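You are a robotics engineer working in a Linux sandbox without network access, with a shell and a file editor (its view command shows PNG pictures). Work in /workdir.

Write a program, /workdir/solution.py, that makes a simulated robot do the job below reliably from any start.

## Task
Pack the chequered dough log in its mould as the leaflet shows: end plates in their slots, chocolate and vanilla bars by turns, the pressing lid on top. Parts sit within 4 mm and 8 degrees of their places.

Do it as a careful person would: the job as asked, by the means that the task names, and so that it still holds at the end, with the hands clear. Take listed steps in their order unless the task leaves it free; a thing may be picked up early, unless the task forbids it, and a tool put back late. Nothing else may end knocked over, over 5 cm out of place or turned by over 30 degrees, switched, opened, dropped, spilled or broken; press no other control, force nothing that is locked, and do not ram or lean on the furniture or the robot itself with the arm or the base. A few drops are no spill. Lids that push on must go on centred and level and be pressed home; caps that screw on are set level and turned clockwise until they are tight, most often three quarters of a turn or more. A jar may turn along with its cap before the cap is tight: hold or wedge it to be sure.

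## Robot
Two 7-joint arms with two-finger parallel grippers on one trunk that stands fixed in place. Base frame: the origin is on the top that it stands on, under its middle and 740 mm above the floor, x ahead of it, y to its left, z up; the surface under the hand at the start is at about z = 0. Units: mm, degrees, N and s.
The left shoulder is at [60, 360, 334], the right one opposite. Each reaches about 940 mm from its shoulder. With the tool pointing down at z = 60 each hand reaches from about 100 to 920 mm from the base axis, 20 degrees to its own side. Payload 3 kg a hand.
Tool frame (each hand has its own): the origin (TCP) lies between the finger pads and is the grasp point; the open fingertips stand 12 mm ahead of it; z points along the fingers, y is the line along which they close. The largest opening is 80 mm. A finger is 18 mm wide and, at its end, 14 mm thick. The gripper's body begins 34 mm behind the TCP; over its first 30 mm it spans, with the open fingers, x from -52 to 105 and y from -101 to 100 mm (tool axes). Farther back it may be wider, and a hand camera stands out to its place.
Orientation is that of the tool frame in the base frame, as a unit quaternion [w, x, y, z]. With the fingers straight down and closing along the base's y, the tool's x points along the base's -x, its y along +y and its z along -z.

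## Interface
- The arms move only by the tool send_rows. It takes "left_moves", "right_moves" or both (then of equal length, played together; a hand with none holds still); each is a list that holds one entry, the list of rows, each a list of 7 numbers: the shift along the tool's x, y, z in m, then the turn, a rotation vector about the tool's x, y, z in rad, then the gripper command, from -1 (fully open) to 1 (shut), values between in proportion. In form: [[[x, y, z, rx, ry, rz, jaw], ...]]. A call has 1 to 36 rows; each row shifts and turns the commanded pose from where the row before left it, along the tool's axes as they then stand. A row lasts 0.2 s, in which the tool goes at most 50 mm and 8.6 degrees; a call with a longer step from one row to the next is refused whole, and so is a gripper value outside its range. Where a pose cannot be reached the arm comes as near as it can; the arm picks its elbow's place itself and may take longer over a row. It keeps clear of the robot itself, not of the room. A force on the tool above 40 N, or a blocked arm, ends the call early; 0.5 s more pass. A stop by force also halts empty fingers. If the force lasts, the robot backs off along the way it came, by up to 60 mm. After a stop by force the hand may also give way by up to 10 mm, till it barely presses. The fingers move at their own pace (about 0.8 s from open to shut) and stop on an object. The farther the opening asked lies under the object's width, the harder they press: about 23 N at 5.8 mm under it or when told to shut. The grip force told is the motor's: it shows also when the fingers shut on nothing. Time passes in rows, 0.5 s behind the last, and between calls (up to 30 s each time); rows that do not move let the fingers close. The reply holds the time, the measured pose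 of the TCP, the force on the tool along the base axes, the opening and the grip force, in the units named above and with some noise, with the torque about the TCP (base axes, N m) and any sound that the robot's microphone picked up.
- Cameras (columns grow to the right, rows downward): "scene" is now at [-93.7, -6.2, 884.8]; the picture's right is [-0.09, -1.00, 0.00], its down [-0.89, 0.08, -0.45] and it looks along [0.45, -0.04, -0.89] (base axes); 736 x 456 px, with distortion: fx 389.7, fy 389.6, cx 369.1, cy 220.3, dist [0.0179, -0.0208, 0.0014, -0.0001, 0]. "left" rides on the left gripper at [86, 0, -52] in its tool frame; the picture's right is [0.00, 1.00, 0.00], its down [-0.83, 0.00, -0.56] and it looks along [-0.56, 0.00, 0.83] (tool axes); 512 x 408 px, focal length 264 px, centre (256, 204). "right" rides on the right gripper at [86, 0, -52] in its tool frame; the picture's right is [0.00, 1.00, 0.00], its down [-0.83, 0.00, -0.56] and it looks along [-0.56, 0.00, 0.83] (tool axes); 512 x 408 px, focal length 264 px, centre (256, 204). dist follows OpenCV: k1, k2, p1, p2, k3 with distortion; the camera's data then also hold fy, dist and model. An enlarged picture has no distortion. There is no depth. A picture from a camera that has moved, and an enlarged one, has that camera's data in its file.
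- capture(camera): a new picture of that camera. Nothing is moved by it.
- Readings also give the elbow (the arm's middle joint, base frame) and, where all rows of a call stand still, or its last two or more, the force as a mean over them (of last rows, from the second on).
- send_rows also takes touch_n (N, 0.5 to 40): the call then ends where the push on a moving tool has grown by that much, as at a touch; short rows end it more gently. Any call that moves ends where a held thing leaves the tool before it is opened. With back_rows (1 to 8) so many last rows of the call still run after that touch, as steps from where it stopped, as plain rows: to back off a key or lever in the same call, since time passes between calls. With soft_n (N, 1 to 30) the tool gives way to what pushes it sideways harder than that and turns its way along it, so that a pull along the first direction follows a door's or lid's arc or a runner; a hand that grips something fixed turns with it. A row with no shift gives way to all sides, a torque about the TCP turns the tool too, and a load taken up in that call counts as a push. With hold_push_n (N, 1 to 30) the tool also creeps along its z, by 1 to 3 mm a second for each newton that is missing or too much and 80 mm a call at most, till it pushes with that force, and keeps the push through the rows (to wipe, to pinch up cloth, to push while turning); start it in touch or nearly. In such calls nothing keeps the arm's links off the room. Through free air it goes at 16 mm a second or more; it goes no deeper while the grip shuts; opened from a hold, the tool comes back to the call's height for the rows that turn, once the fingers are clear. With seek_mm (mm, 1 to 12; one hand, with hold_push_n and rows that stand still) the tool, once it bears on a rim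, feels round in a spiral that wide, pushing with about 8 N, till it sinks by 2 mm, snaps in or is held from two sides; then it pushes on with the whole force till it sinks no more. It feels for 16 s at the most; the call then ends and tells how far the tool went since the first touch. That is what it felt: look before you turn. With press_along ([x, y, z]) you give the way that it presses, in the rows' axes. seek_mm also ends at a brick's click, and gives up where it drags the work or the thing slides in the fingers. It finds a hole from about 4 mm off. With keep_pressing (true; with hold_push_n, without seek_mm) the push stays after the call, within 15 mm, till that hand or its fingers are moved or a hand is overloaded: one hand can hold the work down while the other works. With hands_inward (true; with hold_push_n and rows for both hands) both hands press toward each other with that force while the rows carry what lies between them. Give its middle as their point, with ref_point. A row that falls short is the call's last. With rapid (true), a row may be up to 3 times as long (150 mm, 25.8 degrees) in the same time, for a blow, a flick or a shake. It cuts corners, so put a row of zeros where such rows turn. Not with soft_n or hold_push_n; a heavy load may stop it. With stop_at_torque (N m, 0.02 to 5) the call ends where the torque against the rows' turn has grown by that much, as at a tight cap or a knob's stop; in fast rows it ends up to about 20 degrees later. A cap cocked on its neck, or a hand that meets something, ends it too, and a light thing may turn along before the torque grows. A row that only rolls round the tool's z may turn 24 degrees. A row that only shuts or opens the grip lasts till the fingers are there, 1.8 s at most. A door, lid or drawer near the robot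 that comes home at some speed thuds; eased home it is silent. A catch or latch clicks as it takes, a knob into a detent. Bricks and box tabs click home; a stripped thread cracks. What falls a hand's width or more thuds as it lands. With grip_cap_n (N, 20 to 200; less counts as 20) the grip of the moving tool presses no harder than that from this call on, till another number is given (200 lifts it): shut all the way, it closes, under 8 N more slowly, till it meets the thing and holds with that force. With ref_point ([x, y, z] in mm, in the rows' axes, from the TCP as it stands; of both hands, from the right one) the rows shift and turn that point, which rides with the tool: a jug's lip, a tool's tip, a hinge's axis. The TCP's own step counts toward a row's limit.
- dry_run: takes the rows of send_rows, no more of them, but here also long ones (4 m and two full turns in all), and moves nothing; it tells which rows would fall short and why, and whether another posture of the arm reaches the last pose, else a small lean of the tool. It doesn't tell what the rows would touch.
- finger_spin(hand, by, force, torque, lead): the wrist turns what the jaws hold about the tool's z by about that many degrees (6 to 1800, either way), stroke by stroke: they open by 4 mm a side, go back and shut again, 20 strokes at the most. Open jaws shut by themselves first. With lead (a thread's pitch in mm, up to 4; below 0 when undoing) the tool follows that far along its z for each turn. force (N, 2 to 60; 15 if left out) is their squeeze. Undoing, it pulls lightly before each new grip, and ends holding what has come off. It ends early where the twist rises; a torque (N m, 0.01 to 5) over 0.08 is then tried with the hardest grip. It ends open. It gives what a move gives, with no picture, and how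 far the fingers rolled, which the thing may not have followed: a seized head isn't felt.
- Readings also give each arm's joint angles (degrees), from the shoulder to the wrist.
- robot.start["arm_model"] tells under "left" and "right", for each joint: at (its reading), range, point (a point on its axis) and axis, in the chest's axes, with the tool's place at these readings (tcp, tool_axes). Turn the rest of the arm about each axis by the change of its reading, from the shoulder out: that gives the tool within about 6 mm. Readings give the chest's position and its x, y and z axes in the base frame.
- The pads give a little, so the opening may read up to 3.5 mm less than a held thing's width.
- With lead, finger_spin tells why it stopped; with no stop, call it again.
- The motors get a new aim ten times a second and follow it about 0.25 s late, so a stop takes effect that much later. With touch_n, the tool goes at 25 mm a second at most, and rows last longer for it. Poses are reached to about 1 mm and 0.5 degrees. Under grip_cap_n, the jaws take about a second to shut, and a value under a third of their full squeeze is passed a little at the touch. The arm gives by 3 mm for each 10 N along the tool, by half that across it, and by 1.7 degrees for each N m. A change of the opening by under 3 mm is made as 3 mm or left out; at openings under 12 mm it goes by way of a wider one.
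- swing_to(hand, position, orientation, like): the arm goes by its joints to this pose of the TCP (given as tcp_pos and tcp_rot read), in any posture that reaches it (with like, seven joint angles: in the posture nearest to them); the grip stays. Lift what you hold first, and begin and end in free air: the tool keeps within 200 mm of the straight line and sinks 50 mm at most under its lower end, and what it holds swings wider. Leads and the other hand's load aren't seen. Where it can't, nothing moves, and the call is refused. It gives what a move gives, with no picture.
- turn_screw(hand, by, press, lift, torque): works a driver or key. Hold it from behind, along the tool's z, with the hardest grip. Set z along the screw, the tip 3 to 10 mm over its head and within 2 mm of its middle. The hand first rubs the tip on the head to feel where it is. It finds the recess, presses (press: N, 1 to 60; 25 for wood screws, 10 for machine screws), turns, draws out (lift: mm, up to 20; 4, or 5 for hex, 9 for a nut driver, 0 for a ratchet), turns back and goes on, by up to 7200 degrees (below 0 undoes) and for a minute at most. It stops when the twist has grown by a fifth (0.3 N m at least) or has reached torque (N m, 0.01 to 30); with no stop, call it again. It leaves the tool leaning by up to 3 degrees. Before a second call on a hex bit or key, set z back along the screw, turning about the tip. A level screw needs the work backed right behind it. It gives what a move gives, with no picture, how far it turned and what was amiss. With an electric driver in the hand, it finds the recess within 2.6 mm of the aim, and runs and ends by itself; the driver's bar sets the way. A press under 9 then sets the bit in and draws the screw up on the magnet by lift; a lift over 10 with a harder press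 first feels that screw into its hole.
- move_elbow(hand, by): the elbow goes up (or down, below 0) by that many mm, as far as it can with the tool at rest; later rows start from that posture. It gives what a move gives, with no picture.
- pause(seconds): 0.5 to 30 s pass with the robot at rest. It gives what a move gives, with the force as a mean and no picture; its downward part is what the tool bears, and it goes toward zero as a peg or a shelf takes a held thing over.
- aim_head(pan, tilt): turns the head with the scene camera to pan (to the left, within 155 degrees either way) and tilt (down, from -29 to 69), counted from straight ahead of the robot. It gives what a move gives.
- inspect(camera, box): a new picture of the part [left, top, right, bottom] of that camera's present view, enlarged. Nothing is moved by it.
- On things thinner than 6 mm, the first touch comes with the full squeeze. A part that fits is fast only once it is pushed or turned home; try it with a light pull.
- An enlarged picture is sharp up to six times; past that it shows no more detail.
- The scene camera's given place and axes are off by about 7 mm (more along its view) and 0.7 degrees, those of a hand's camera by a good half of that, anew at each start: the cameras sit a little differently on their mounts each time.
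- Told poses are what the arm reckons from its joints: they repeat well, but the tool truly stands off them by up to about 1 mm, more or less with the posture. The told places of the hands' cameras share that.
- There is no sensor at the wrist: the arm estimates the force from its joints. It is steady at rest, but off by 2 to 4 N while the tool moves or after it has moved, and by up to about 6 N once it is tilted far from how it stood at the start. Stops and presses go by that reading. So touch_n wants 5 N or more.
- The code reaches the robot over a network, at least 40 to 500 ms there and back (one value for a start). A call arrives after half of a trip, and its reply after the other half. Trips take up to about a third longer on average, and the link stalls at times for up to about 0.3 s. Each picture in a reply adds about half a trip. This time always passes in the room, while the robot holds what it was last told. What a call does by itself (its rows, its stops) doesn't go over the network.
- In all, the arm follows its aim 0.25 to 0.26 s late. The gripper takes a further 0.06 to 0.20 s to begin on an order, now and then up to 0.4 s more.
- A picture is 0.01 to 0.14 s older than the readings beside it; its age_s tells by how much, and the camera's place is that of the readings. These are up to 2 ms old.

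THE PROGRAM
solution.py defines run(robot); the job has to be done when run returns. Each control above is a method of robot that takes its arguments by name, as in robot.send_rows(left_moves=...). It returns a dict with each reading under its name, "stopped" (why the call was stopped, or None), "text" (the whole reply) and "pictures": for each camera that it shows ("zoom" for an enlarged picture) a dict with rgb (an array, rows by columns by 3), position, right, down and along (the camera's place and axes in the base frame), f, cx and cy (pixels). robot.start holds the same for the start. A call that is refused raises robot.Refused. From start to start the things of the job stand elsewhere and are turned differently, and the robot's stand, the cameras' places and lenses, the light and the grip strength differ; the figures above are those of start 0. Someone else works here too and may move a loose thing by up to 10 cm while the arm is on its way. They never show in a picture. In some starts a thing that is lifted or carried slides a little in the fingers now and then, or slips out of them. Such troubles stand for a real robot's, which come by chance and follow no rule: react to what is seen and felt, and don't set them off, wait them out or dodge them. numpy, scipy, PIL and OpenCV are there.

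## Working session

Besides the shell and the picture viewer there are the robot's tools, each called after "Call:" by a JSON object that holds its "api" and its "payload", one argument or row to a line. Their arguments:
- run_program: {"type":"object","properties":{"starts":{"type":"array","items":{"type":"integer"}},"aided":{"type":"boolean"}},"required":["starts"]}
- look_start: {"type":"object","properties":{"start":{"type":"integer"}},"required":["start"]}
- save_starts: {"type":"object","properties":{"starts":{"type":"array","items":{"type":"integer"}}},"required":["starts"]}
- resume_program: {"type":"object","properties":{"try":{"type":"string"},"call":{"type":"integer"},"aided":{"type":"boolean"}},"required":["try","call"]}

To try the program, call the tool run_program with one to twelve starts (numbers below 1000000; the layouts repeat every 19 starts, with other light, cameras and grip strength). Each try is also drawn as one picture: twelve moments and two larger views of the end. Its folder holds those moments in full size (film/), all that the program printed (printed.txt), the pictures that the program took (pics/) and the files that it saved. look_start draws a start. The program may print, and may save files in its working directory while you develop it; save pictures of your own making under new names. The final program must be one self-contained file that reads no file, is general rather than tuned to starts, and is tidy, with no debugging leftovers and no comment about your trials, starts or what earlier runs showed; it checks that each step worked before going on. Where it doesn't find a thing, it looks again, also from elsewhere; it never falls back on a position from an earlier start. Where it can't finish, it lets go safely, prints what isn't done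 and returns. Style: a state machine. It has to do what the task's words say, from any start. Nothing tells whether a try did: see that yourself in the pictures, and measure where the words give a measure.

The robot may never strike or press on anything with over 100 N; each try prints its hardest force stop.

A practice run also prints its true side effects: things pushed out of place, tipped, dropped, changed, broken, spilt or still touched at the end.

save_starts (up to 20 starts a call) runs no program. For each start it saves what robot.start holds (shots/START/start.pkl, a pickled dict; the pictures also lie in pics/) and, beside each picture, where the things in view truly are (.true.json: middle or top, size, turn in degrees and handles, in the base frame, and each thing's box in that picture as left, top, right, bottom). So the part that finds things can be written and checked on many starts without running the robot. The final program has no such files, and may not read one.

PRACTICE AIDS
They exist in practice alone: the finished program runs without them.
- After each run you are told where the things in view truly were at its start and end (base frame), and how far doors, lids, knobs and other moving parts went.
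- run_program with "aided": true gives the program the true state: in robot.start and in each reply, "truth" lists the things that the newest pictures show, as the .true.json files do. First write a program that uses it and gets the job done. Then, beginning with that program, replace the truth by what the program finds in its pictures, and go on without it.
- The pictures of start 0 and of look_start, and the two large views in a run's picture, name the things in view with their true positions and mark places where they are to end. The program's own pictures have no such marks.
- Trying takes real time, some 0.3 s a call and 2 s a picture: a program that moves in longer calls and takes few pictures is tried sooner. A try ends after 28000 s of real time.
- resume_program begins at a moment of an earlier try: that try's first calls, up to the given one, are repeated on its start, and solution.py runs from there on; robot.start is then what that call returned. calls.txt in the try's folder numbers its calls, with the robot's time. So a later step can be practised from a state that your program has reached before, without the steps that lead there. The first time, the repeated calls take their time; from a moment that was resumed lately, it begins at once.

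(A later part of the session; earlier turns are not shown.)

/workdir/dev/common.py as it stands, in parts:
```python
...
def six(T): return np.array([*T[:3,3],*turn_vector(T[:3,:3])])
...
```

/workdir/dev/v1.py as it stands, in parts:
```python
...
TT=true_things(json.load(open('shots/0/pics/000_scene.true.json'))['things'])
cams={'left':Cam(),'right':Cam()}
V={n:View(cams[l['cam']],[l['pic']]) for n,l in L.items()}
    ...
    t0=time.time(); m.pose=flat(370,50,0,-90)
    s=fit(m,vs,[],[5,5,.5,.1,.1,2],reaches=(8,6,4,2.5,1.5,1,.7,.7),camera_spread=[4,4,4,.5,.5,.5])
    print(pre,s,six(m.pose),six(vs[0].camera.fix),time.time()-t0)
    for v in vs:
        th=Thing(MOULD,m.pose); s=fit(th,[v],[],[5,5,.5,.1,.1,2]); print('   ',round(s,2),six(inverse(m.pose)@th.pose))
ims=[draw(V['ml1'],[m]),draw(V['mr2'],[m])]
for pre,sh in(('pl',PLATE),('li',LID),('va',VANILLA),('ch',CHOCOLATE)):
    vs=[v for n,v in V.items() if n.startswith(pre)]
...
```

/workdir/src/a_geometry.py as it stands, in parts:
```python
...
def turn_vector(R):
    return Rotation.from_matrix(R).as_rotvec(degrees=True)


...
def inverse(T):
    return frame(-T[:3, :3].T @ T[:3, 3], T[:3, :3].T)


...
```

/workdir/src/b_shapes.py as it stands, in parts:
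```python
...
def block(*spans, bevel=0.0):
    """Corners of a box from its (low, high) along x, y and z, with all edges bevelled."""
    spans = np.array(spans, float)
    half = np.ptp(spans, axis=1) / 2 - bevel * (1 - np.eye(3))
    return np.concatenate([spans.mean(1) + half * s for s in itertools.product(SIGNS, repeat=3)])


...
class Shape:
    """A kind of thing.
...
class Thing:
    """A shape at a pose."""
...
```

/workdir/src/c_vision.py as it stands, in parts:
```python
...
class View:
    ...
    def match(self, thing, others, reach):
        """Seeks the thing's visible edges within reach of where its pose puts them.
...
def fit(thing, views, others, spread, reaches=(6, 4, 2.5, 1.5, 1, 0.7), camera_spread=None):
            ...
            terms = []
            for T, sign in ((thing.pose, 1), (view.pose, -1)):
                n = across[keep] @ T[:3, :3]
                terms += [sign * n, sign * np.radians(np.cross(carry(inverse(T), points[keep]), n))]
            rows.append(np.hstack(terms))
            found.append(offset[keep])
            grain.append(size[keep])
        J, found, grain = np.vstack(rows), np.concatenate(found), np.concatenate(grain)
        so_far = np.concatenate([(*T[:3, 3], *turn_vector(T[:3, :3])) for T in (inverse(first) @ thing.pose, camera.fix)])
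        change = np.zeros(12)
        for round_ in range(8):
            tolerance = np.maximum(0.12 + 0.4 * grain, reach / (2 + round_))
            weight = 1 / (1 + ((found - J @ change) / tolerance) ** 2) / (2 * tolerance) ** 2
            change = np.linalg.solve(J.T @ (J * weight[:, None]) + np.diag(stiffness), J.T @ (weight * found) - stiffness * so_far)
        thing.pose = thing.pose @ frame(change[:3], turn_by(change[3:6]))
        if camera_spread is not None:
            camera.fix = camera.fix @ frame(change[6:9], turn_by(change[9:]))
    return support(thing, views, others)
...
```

View /workdir/dev/a.png

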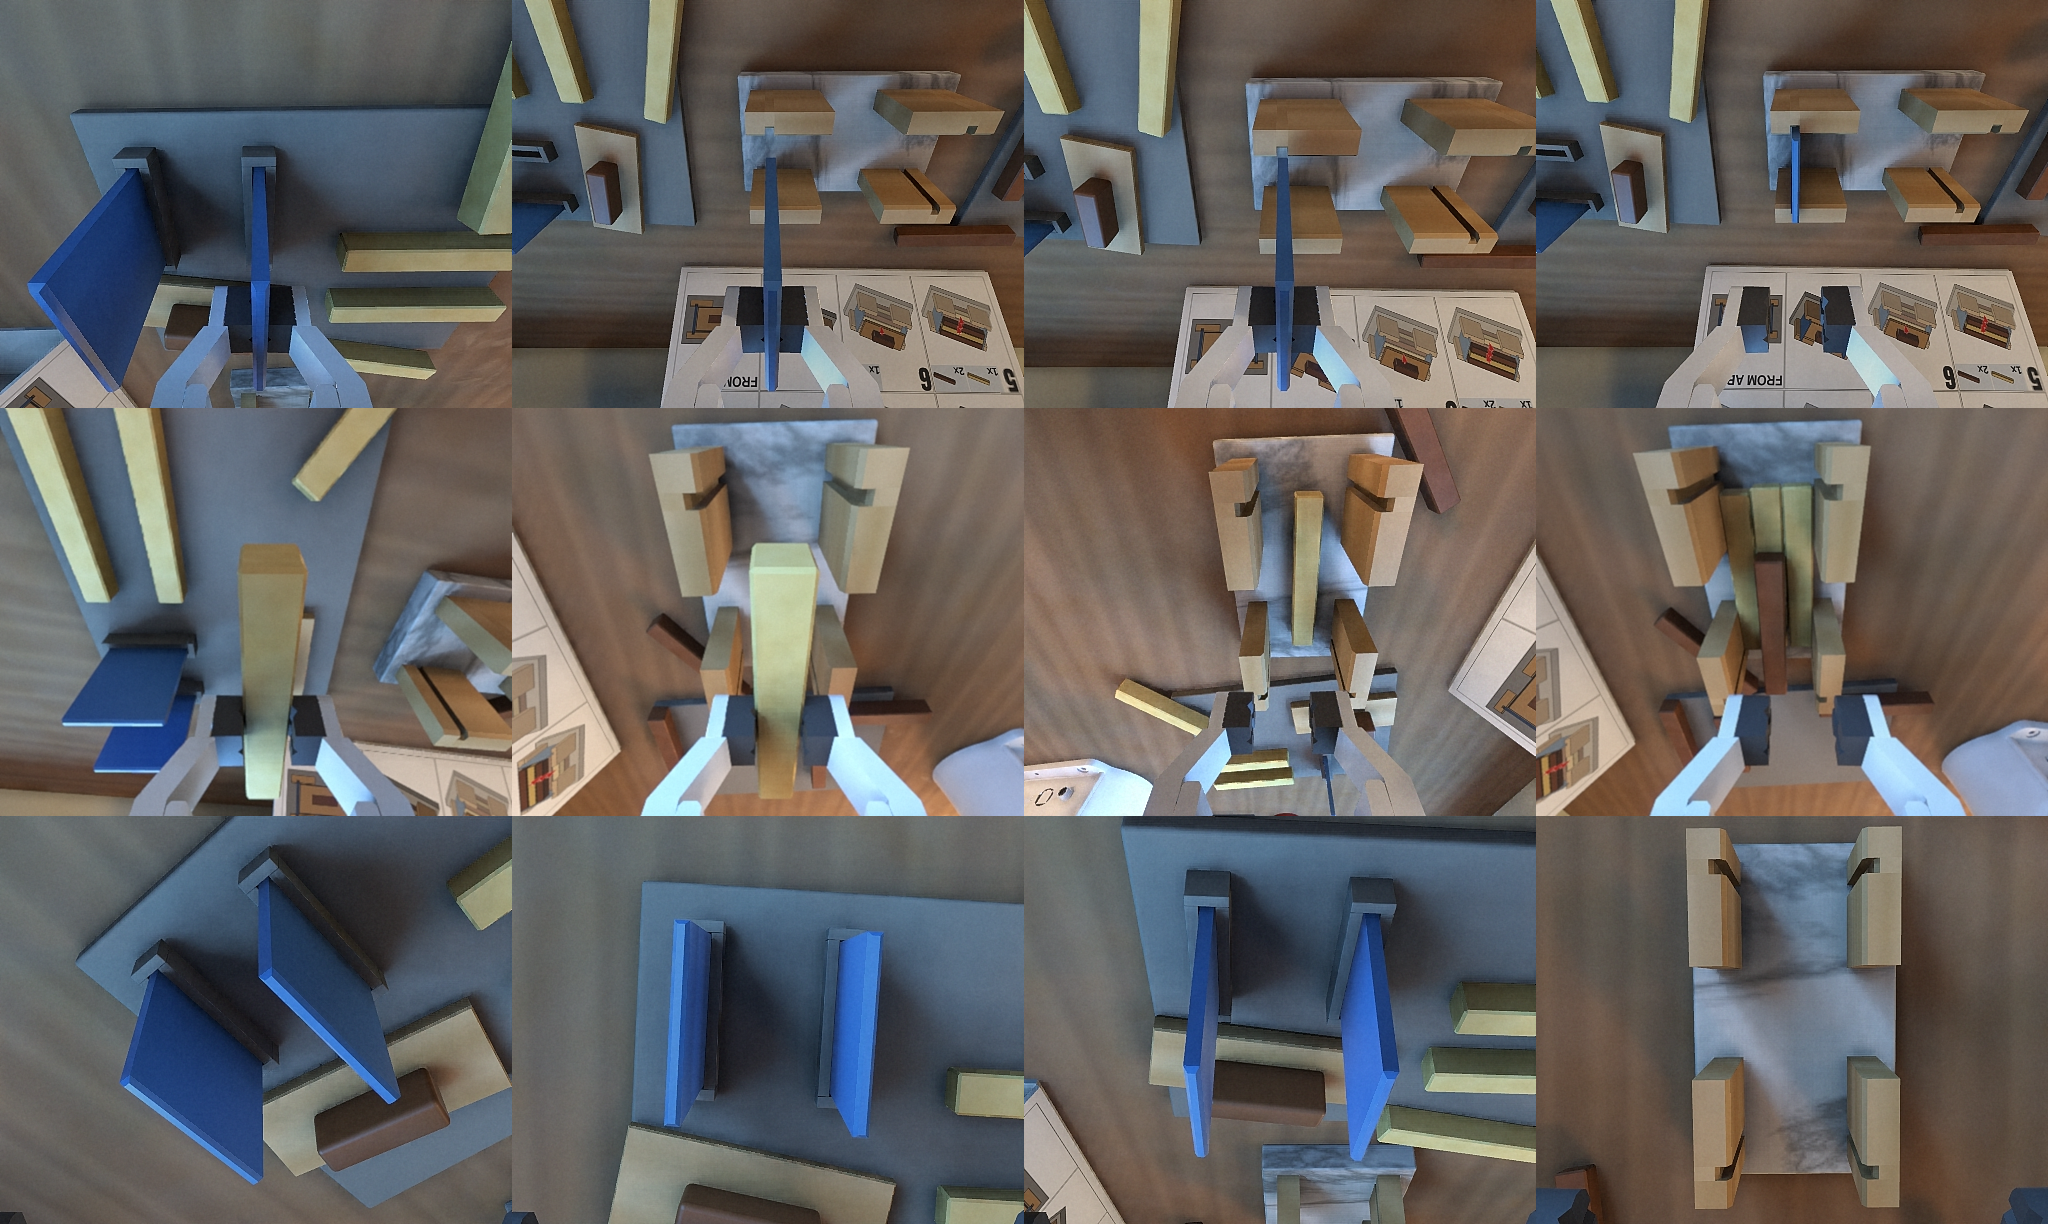

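```bash
cd /workdir; sed -i "s/cams={'left':Cam(),'right':Cam()}/cams={'left':Cam(),'right':Cam(),'scene':Cam()}/" dev/v1.py; python3 dev/v1.py
```

```text
mr 0.9170743070114139 [370.81  49.43   1.49   0.07  -0.23 -89.99] [-0.78 -1.17 -2.42 -0.25 -0.2   0.12] 2.0144920349121094
    0.49 [-4.4   1.76 -2.22 -0.01  0.02  0.12]
    0.38 [-2.79 -4.83 -2.66 -0.01 -0.02  1.37]
    0.39 [-0.58 -4.62 -1.36 -0.02 -0.02  0.9 ]
    0.35 [-5.3  -1.07 -1.59 -0.06 -0.03  0.63]
    0.33 [-0.31 -5.22 -3.41 -0.05 -0.03  1.12]
    0.66 [-2.32 -0.03 -1.45 -0.05  0.08  0.09]
    0.35 [-3.88 -5.03 -2.29 -0.04 -0.07  1.31]
ml 0.920842642834344 [370.29  48.66   0.33   0.04  -0.01 -89.94] [ 4.06  0.8  -2.49 -0.09 -0.04 -0.06] 1.398721694946289
    0.15 [16.58 -0.05 -1.86  0.    0.01  0.02]
    0.3 [ -1.82 -18.23  -1.53  -0.07  -0.01  -0.1 ]
    0.23 [ -3.79 -17.72  -1.31  -0.    -0.01  -0.17]
    0.35 [  9.01 -15.82  -1.57   0.13   0.04  -0.2 ]
    0.27 [-13.6  -10.22  -1.73   0.03   0.01  -1.02]
li 0.32 [ 418. -175.   28.] [ 0.   -4.81 -4.66 -0.26  0.56  0.26]
va 0.41 [292. -94.  19.] [-3.85  1.92 -2.59 -5.33 -0.2   0.06]
```

```bash
cd /workdir; python3 - <<'EOF'
s=open('src/c_vision.py').read()
s=s.replace("""        so_far = np.concatenate([(*T[:3, 3], *turn_vector(T[:3, :3])) for T in (inverse(first) @ thing.pose, camera.fix)])
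""","""        moved = inverse(first) @ thing.pose, np.eye(4) if camera_spread is None else camera.fix
        so_far = np.concatenate([(*T[:3, 3], *turn_vector(T[:3, :3])) for T in moved])
""")
open('src/c_vision.py','w').write(s)
EOF
sed -i 's/\[5,5,.5,.1,.1,2\]/[5,5,.001,.001,.001,2]/g' dev/v1.py; python3 dev/v1.py
```

```text
mr 0.8715681712424383 [370.46  49.6    0.     0.    -0.   -89.89] [-1.38 -2.53 -1.27 -0.41 -0.04  0.12] 2.009005546569824
    0.88 [-0.23  0.38  0.    0.    0.   -0.02]
    0.92 [ 0.13 -0.06  0.    0.   -0.    0.02]
    0.98 [ 0.55  0.21  0.    0.   -0.   -0.06]
    0.91 [ 0.21  0.05  0.    0.    0.   -0.05]
    0.91 [-0.11 -0.11 -0.   -0.   -0.    0.03]
    0.95 [ 0.03 -0.44  0.    0.    0.   -0.06]
    0.91 [-0.51  0.    0.    0.   -0.    0.04]
ml 0.9195402298850575 [370.26  48.66   0.     0.    -0.   -89.93] [ 4.15  0.63 -2.22 -0.1  -0.06 -0.07] 1.5870897769927979
    0.92 [-0.03  0.04 -0.    0.   -0.   -0.  ]
    0.94 [-0.04 -0.03  0.    0.    0.   -0.01]
    0.96 [-0.18  0.05 -0.    0.    0.    0.03]
    0.87 [ 0.08 -0.03  0.    0.    0.    0.01]
    0.91 [ 0.05  0.   -0.   -0.   -0.   -0.02]
pl 0.79 [ 379. -261.   51.] [ 0.44  0.17 -0.12 -0.1  -0.03  0.43]
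pl 0.75 [ 439. -265.   51.] [0.14 0.04 0.13 0.16 0.04 0.43]
li 0.66 [ 418. -175.   28.] [-0.92  0.54  0.66 -0.48  0.11  0.4 ]
va 0.92 [292. -94.  19.] [ 0.97 -0.27 -0.78 -2.17  0.21  0.43]
va 0.95 [ 274. -172.   19.] [ 0.55 -0.56 -0.75  0.02 -0.24  0.35]
va 0.96 [ 271. -226.   19.] [ 0.06 -0.57 -0.72 -0.57 -0.39  0.41]
va 0.84 [ 259. -312.   19.] [-0.17  0.14  2.06 -0.13 -6.78 -0.07]
ch 0.4 [319. 328.  19.] [ 0.87  0.64  0.24 -0.17 -0.24  0.92]
ch 1.0 [372. 232.  19.] [-0.57  0.24  0.32  0.05  0.14  0.38]
ch 0.99 [419. 321.  19.] [ 0.45  0.1   0.43 -0.26 -0.02  0.52]
ch 0.95 [488. 198.  18.] [-0.15 -0.01  0.72 -2.04 -7.71 -0.36]
```

View /workdir/dev/a.png

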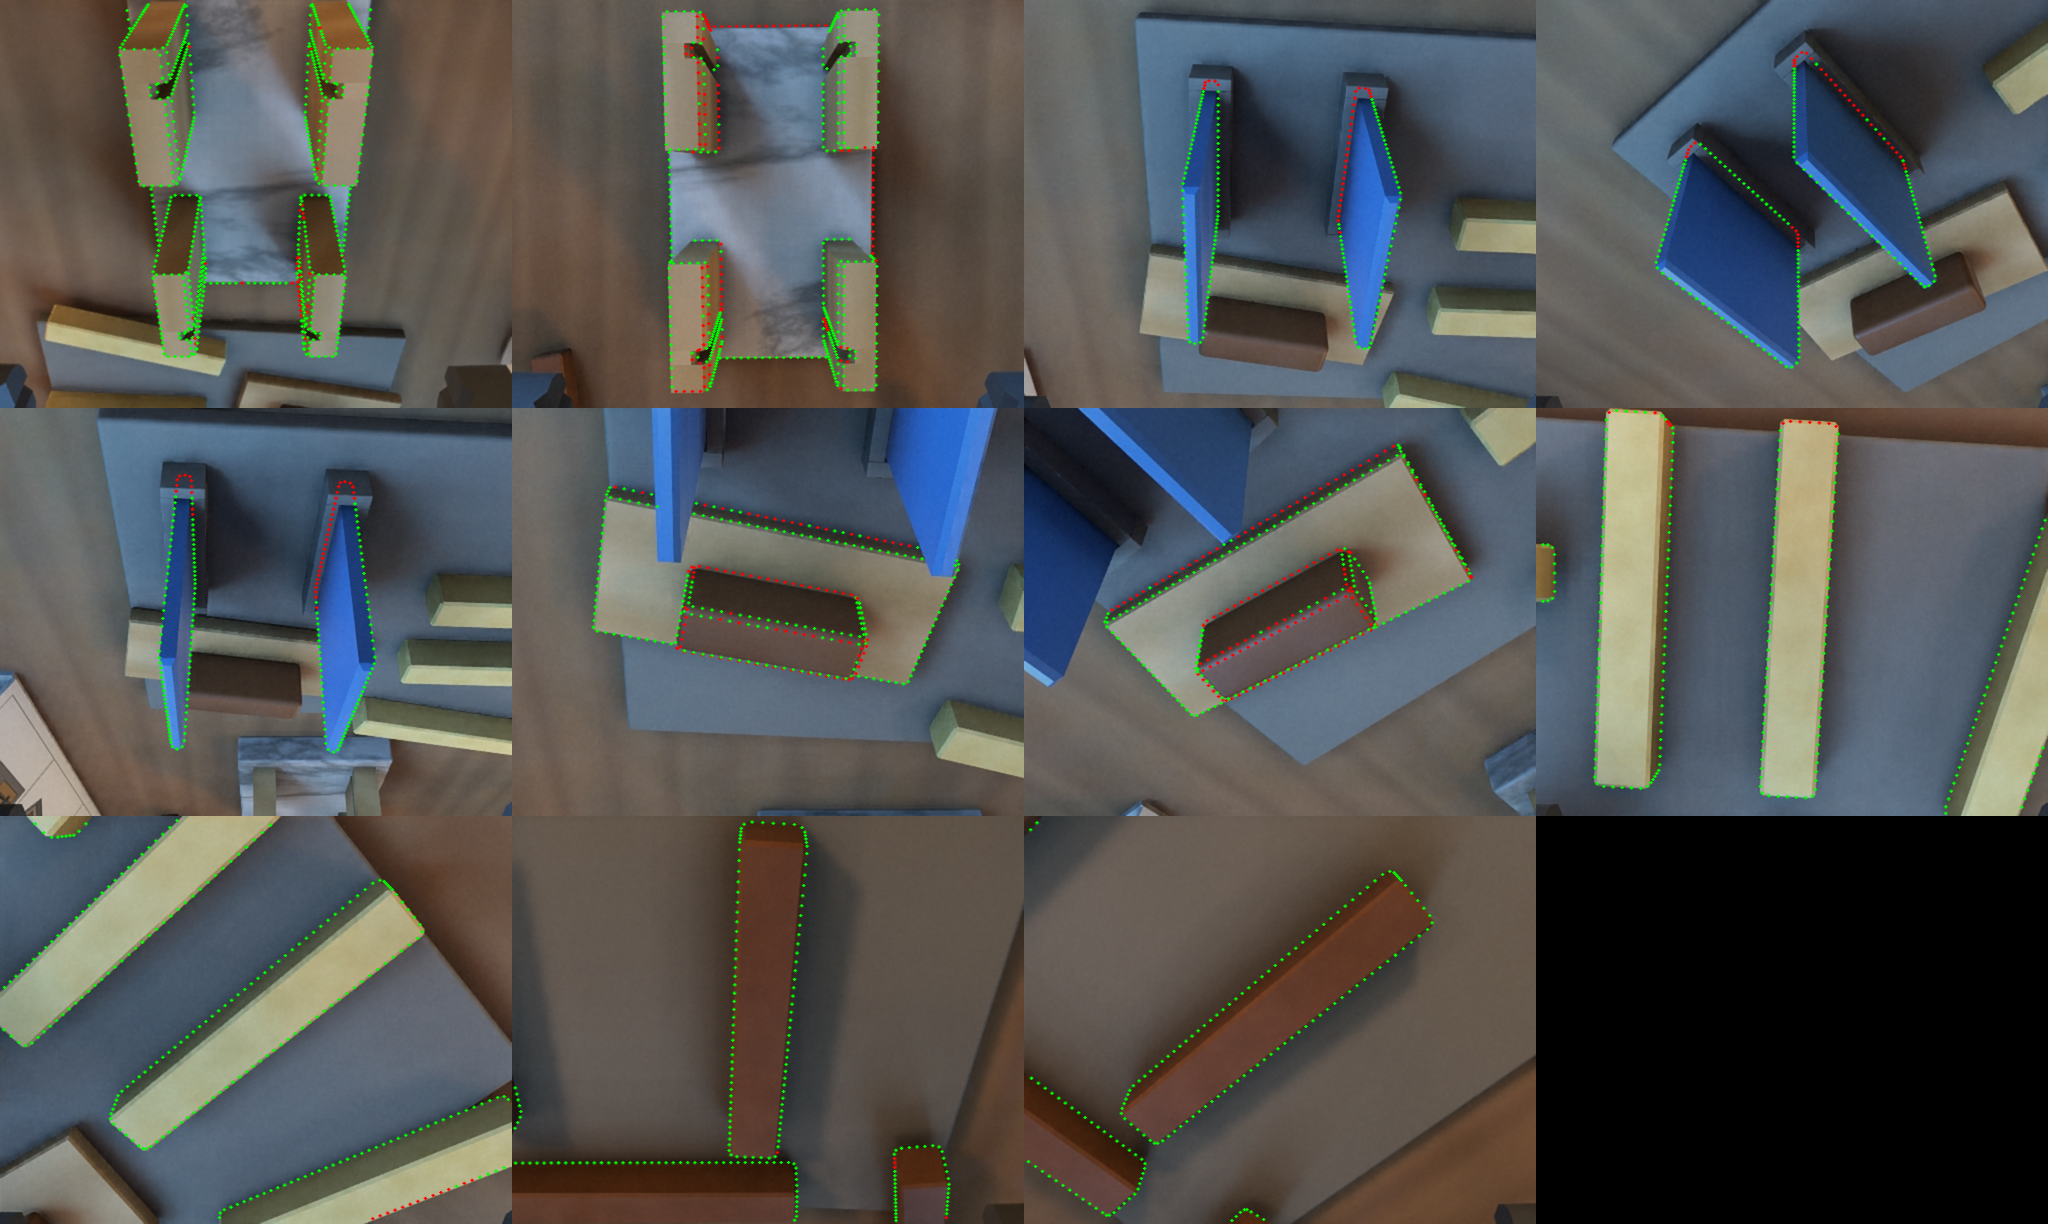

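```bash
cd /workdir; cat > dev/v2.py <<'EOF'
exec(open('/workdir/dev/v1.py').read().split("for pre,sh in")[0].replace("    for v in vs:","    for v in []:"))
def lid(d):
    t,hl,hw,b,sb,top=d; h=18
    slab,handle=((-60,60),(-27,27),(-h,t-h)),((-hl,hl),(-hw,hw),(t-h-b+.01,top))
    S=np.concatenate([block(*slab[:2],(-h+sb,t-h)),block((-60+sb,60-sb),(-27+sb,27-sb),slab[2])])
    return Shape('l',[S,block(*handle,bevel=b)],[slab,handle],creases=True)
vs=[v for n,v in V.items() if n.startswith('li')]
P0=[t for t in TT if t.shape is LID][0].pose
def score(d):
    tot=[]
    for v in vs:
        th=Thing(lid(d),P0); fit(th,[v],[t for t in TT if t.shape is PLATE],[2,2,2,1,1,2],reaches=(2,1,.7))
        _,_,o,c,g=v.match(th,[t for t in TT if t.shape is PLATE],1.); tot.append(np.mean((c>FAINT)*np.exp(-(o/.35)**2)))
    return np.mean(tot)
d=np.array([6,30,9,1.75,1.,18]); best=score(d)
for st in(1,.5,.5,.25):
    for i in range(6):
        for s in(-1,1):
            e=d.copy(); e[i]+=s*st
            if e[4]<.05 or e[3]<.3: continue
            c=score(e)
            if c>best: best,d=c,e
    print(d,best)
th=Thing(lid(d),P0); print(fit(th,vs,[],[2,2,2,1,1,2]),six(th.pose))
EOF
python3 dev/v2.py
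```

```text
mr 0.8715681712424383 [370.46  49.6    0.     0.    -0.   -89.89] [-1.38 -2.53 -1.27 -0.41 -0.04  0.12] 1.7417728900909424
ml 0.9195402298850575 [370.26  48.66   0.     0.    -0.   -89.93] [ 4.15  0.63 -2.22 -0.1  -0.06 -0.07] 1.4204990863800049
[ 7.   29.    8.    1.75  1.   18.  ] 0.6232020264631684
[ 7.5  29.5   8.    2.25  1.   18.5 ] 0.6559804973497129
[ 7.5  29.5   8.    2.25  1.   18.5 ] 0.6559804973497129
[ 7.75 29.5   8.    2.25  1.   18.75] 0.6631349619392323
0.7350579839429081 [ 418.89 -175.57   28.7     0.07    0.75  167.39]
```

```bash
cd /workdir && ls -la . src dev runs && cat src/a_geometry.py
```

```text
.:
total 44
drwxr-xr-x  8 agent agent 4096 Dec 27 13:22 .
drwxr-xr-x 22 root  root  4096 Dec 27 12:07 ..
drwxr-xr-x  2 agent agent 4096 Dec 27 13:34 dev
drwxr-xr-x  2 agent agent 4096 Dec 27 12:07 pics
drwxr-xr-x 26 agent agent 4096 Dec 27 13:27 runs
drwxr-xr-x 40 agent agent 4096 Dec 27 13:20 shots
-rw-r--r--  1 agent agent 9954 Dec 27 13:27 solution.py
drwxr-xr-x  2 agent agent 4096 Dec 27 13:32 src
drwxr-xr-x  3 agent agent 4096 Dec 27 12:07 start0

dev:
total 21944
drwxr-xr-x 2 agent agent    4096 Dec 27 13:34 .
drwxr-xr-x 8 agent agent    4096 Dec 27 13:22 ..
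-rw-r--r-- 1 agent agent 2474057 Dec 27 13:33 a.png
-rw-r--r-- 1 agent agent  757212 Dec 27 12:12 b.png
-rw-r--r-- 1 agent agent    1613 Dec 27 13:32 common.py
-rw-r--r-- 1 agent agent    1080 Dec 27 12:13 e1.py
-rw-r--r-- 1 agent agent    1007 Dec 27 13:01 e10.py
-rw-r--r-- 1 agent agent    1521 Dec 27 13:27 e11.py
-rw-r--r-- 1 agent agent    1411 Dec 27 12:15 e2.py
-rw-r--r-- 1 agent agent    1881 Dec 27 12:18 e3.py
-rw-r--r-- 1 agent agent    1416 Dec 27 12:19 e4.py
-rw-r--r-- 1 agent agent    2411 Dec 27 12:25 e5.py
-rw-r--r-- 1 agent agent    1478 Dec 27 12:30 e6.py
-rw-r--r-- 1 agent agent    1767 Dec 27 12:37 e7.py
-rw-r--r-- 1 agent agent    1946 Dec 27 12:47 e8.py
-rw-r--r-- 1 agent agent    1927 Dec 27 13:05 e9.py
-rw-r--r-- 1 agent agent  761190 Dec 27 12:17 fit_ml0.png
-rw-r--r-- 1 agent agent  806210 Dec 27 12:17 fit_ml1.png
-rw-r--r-- 1 agent agent  768503 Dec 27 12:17 fit_ml2.png
-rw-r--r-- 1 agent agent  831053 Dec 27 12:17 fit_ml3.png
-rw-r--r-- 1 agent agent  825858 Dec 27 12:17 fit_ml4.png
-rw-r--r-- 1 agent agent  866585 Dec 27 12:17 fit_mr0.png
-rw-r--r-- 1 agent agent  895854 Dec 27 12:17 fit_mr1.png
-rw-r--r-- 1 agent agent  862712 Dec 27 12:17 fit_mr2.png
-rw-r--r-- 1 agent agent  924261 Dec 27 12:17 fit_mr3.png
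-rw-r--r-- 1 agent agent  939248 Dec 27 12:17 fit_mr4.png
-rw-r--r-- 1 agent agent  856000 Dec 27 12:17 fit_mr5.png
-rw-r--r-- 1 agent agent  896707 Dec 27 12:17 fit_mr6.png
-rw-r--r-- 1 agent agent    4537 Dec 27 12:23 kin.py
-rw-r--r-- 1 agent agent    4587 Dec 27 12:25 lib0.py
-rw-r--r-- 1 agent agent 2921085 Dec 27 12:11 m0.png
-rw-r--r-- 1 agent agent 3000761 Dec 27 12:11 m1.png
-rw-r--r-- 1 agent agent 2952729 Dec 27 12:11 m2.png
-rw-r--r-- 1 agent agent    1330 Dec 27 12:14 meas.py
-rw-r--r-- 1 agent agent    4825 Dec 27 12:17 meas2.py
-rw-r--r-- 1 agent agent    2735 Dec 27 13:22 p1.py
-rw-r--r-- 1 agent agent    1322 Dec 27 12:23 t1.py
-rw-r--r-- 1 agent agent     512 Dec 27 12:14 tile.py
-rw-r--r-- 1 agent agent    1270 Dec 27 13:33 v1.py
-rw-r--r-- 1 agent agent    1141 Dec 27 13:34 v2.py

runs:
total 104
drwxr-xr-x 26 agent agent 4096 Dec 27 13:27 .
drwxr-xr-x  8 agent agent 4096 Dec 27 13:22 ..
drwxr-xr-x  3 agent agent 4096 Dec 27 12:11 002_start1
drwxr-xr-x  4 agent agent 4096 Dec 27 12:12 003_start0
drwxr-xr-x  4 agent agent 4096 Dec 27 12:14 004_start0
drwxr-xr-x  4 agent agent 4096 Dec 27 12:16 005_start0
drwxr-xr-x  4 agent agent 4096 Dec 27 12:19 006_start0
drwxr-xr-x  4 agent agent 4096 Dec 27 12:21 007_start7
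drwxr-xr-x  4 agent agent 4096 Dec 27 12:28 008_start5
drwxr-xr-x  4 agent agent 4096 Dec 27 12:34 009_start10
drwxr-xr-x  4 agent agent 4096 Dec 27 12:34 009_start13
drwxr-xr-x  4 agent agent 4096 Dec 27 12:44 010_start10
drwxr-xr-x  4 agent agent 4096 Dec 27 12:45 010_start13
drwxr-xr-x  4 agent agent 4096 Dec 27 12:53 011_start0
drwxr-xr-x  4 agent agent 4096 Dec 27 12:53 011_start10
drwxr-xr-x  4 agent agent 4096 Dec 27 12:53 011_start13
drwxr-xr-x  4 agent agent 4096 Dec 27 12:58 012_start0
drwxr-xr-x  4 agent agent 4096 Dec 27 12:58 012_start10
drwxr-xr-x  4 agent agent 4096 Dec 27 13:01 012_start13
drwxr-xr-x  4 agent agent 4096 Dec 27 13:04 013_start0
drwxr-xr-x  4 agent agent 4096 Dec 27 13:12 014_start0
drwxr-xr-x  4 agent agent 4096 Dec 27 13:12 014_start10
drwxr-xr-x  4 agent agent 4096 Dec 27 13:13 014_start13
drwxr-xr-x  4 agent agent 4096 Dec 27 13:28 016_start38
drwxr-xr-x  4 agent agent 4096 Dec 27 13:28 016_start39
drwxr-xr-x  4 agent agent 4096 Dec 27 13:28 016_start41

src:
total 40
drwxr-xr-x 2 agent agent 4096 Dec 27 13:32 .
drwxr-xr-x 8 agent agent 4096 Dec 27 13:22 ..
-rw-r--r-- 1 agent agent 8433 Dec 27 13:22 a_geometry.py
-rw-r--r-- 1 agent agent 5763 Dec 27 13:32 b_shapes.py
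-rw-r--r-- 1 agent agent 9704 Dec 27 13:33 c_vision.py
"""Packs the chequered dough log: two end plates, nine bars by turns, then the pressing lid.

Lengths are in mm, angles in degrees. Poses are 4 x 4 matrices in the base frame.
"""
import itertools

import cv2
import numpy as np
from scipy.optimize import least_squares
from scipy.spatial import ConvexHull
from scipy.spatial.transform import Rotation

X, Y, Z = np.eye(3)
SIGNS = (-1, 1)


# ---------------------------------------------------------------- geometry

def unit(v):
    v = np.asarray(v, float)
    return v / np.maximum(np.linalg.norm(v, axis=-1, keepdims=True), 1e-12)


def dot(a, b):
    return np.sum(a * b, axis=-1)


def apply(R, v):
    return np.einsum('...ij,...j->...i', R, v)


def turn(axis, degrees):
    """Rotation matrix (or a stack of them) about a unit axis."""
    K, a = np.cross(np.eye(3), axis), np.radians(degrees)[..., None, None]
    return np.eye(3) + np.sin(a) * K + (1 - np.cos(a)) * (K @ K)


def turn_vector(R):
    return Rotation.from_matrix(R).as_rotvec(degrees=True)


def turn_by(vector):
    return Rotation.from_rotvec(vector, degrees=True).as_matrix()


def angle_about(axis, a, b):
    """The turn about an axis that takes direction a to direction b."""
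    return np.degrees(np.arctan2(dot(axis, np.cross(a, b)), dot(a, b) - dot(axis, a) * dot(axis, b)))


def frame(p=(0, 0, 0), R=np.eye(3)):
    T = np.eye(4)
    T[:3, :3], T[:3, 3] = R, p
    return T


def flat(x, y, z, yaw=0.0):
    return frame((x, y, z), turn(Z, yaw))


def inverse(T):
    return frame(-T[:3, :3].T @ T[:3, 3], T[:3, :3].T)


def carry(T, points):
    return np.asarray(points, float) @ T[:3, :3].T + T[:3, 3]


def raised(T, by):
    return frame((0, 0, by)) @ T


def at_height(T, z):
    return raised(T, z - T[2, 3])


def yaw_of(T):
    return angle_about(Z, X, T[:3, 0])


def tilt_of(T):
    return np.degrees(np.arccos(min(1.0, abs(T[2, 2]))))


def apart(A, B):
    """Distance and angle between two poses."""
    return np.linalg.norm(A[:3, 3] - B[:3, 3]), np.linalg.norm(turn_vector(A[:3, :3].T @ B[:3, :3]))


def glide(way, step=25.0, twist=7.5):
    """Poses in even, straight steps through the corners of a way, without its first."""
    poses = []
    for A, B in zip(way, way[1:]):
        spin, shift = turn_vector(A[:3, :3].T @ B[:3, :3]), B[:3, 3] - A[:3, 3]
        n = int(np.ceil(max(np.linalg.norm(shift) / step, np.linalg.norm(spin) / twist, 1)))
        poses += [frame(A[:3, 3] + shift * s, A[:3, :3] @ turn_by(spin * s)) for s in np.arange(1, n + 1) / n]
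    return poses


DOWNWARD = frame(R=np.diag([-1.0, 1, -1]))
HALF_TURN = flat(0, 0, 0, 180)


class Boxes:
    """A set of boxes, each with a pose and half sizes: the bulk of things, to keep clear of."""

    def __init__(self, poses=(), halves=()):
        self.poses, self.halves = np.reshape(poses, (-1, 4, 4)), np.reshape(halves, (-1, 3))

    @classmethod
    def spanning(cls, *spans):
        """Boxes from their (low, high) along x, y and z."""
        spans = np.array(spans, float)
        return cls([frame(s.mean(1)) for s in spans], np.ptp(spans, axis=2) / 2)

    def __add__(self, other):
        return Boxes(np.concatenate([self.poses, other.poses]), np.concatenate([self.halves, other.halves]))

    def at(self, *poses):
        """A copy of these boxes at each of the poses."""
        return Boxes(np.array(poses)[:, None] @ self.poses, np.tile(self.halves, (len(poses), 1)))

    def distance(self, points):
        """From each point to the nearest box."""
        local = np.einsum('bji,...bj->...bi', self.poses[:, :3, :3], points[..., None, :] - self.poses[:, :3, 3])
        return np.linalg.norm(np.maximum(np.abs(local) - self.halves, 0), axis=-1).min(-1, initial=1e3)

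    def gap(self, other, far=60.0):
        """The least gap to other boxes by their separating planes, below 0 where they overlap."""
        offset = other.poses[None, :, :3, 3] - self.poses[:, None, :3, 3]
        reach = np.linalg.norm(self.halves, axis=1)[:, None] + np.linalg.norm(other.halves, axis=1)
        i, j = np.nonzero(np.linalg.norm(offset, axis=2) - reach < far)
        A, B = self.poses[i, :3, :3], other.poses[j, :3, :3]
        a, b = A.swapaxes(1, 2), B.swapaxes(1, 2)
        crossed = np.cross(a[:, :, None], b[:, None]).reshape(-1, 9, 3)
        crossed = np.where(np.linalg.norm(crossed, axis=2, keepdims=True) > 1e-3, unit(crossed), a[:, :1])
        n = np.concatenate([a, b, crossed], 1)
        gaps = np.abs(apply(n, offset[i, j])) - apply(np.abs(n @ A), self.halves[i]) - apply(np.abs(n @ B), other.halves[j])
        return gaps.max(1, initial=-1e3).min(initial=far)


def two_turns(w1, w2, a, b, sign):
    """Angles about the square axes w2, then w1, that take vector a to vector b."""
    s, t = dot(w1, b), dot(w2, a)
    with np.errstate(invalid='ignore'):
        u = sign * np.sqrt(dot(a, a) - s * s - t * t)
    c = s[..., None] * w1 + t[..., None] * w2 + u[..., None] * np.cross(w1, w2)
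    return angle_about(w1, c, b), angle_about(w2, a, c)


class Kinematics:
    """Forward and inverse kinematics of one arm, from the robot's own description."""

    def __init__(self, model, chest):
        self.at = np.array(model['at'], float)
        self.low, self.high = np.array(model['range'], float).T
        self.point = np.array(model['point'], float) + chest
        self.axis = unit(model['axis'])
        self.tcp = np.array(model['tcp'], float) + chest
        self.tool = Rotation.from_matrix(np.array(model['tool_axes'], float).T).as_matrix()

    def forward(self, q):
        """Joint points, joint axes, TCP and tool axes for a stack of postures."""
        q = np.atleast_2d(q)
        R, t = np.tile(np.eye(3), (len(q), 1, 1)), np.zeros((len(q), 3))
        points, axes = [], []
        for j in range(7):
            points.append(R @ self.point[j] + t)
            axes.append(R @ self.axis[j])
            R = R @ turn(self.axis[j], q[:, j] - self.at[j])
            t = points[-1] - R @ self.point[j]
        return np.stack(points, 1), np.stack(axes, 1), R @ self.tcp + t, R @ self.tool

    def poses(self, q):
        return [frame(p, R) for p, R in zip(*self.forward(q)[2:])]

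    def postures(self, T, step=5.0):
        """All postures within the joint ranges that reach a pose, for each step of the last joint."""
        w, (S, E, W, F) = self.axis, self.point[[1, 3, 5, 6]]
        R = T[:3, :3] @ self.tool.T
        d7 = np.arange(self.low[6], self.high[6], step) - self.at[6]
        G = R @ turn(w[6], -d7)
        wrist = T[:3, 3] + R @ (F - self.tcp) + G @ (W - F)
        a, b = np.linalg.norm(S - E), np.linalg.norm(W - E)
        cosine = (a * a + b * b - dot(wrist - S, wrist - S)) / (2 * a * b)
        ok = np.abs(cosine) < 1
        d7, G, wrist = d7[ok], G[ok], wrist[ok]
        bend = angle_about(w[3], S - E, W - E)
        d4 = np.sign(bend) * np.degrees(np.arccos(cosine[ok])) - bend
        R4 = turn(w[3], d4)
        shoulder = E - W + apply(R4.swapaxes(1, 2), S - E)
        found = []
        for flip in SIGNS:
            d5, d6 = two_turns(w[4], w[5], apply(G.swapaxes(1, 2), S - wrist), shoulder, flip)
            rest = G @ (R4 @ turn(w[4], np.nan_to_num(d5)) @ turn(w[5], np.nan_to_num(d6))).swapaxes(1, 2)
            for side in SIGNS:
                d1, d2 = two_turns(w[0], w[1], w[2], rest @ w[2], side)
                first = turn(w[0], np.nan_to_num(d1)) @ turn(w[1], np.nan_to_num(d2))
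                d3 = angle_about(w[2], w[1], first.swapaxes(1, 2) @ rest @ w[1])
                found.append(np.stack([d1, d2, d3, d4, d5, d6, d7], 1) + self.at)
        middle = (self.low + self.high) / 2
        q = (np.concatenate(found) - middle + 180) % 360 - 180 + middle
        return q[self.slack(q) > 0]

    def slack(self, q):
        """Degrees to the nearest joint limit."""
        return np.minimum(q - self.low, self.high - q).min(-1)

    def step(self, q, T):
        """The postures that reach a near pose from a stack of postures, with the least joint motion."""
        for _ in range(2):
            points, axes, tcp, tool = self.forward(q)
            spin = np.cross(tool.swapaxes(1, 2), T[:3, :3].T).sum(1) / 2
            miss = np.hstack([(T[:3, 3] - tcp) / 300, spin])
            J = np.concatenate([np.cross(axes, tcp[:, None] - points) / 300, axes], 2)
            q = q + np.degrees(J @ np.linalg.solve(J.swapaxes(1, 2) @ J + 1e-4 * np.eye(6), miss[..., None]))[..., 0]
        return q
```

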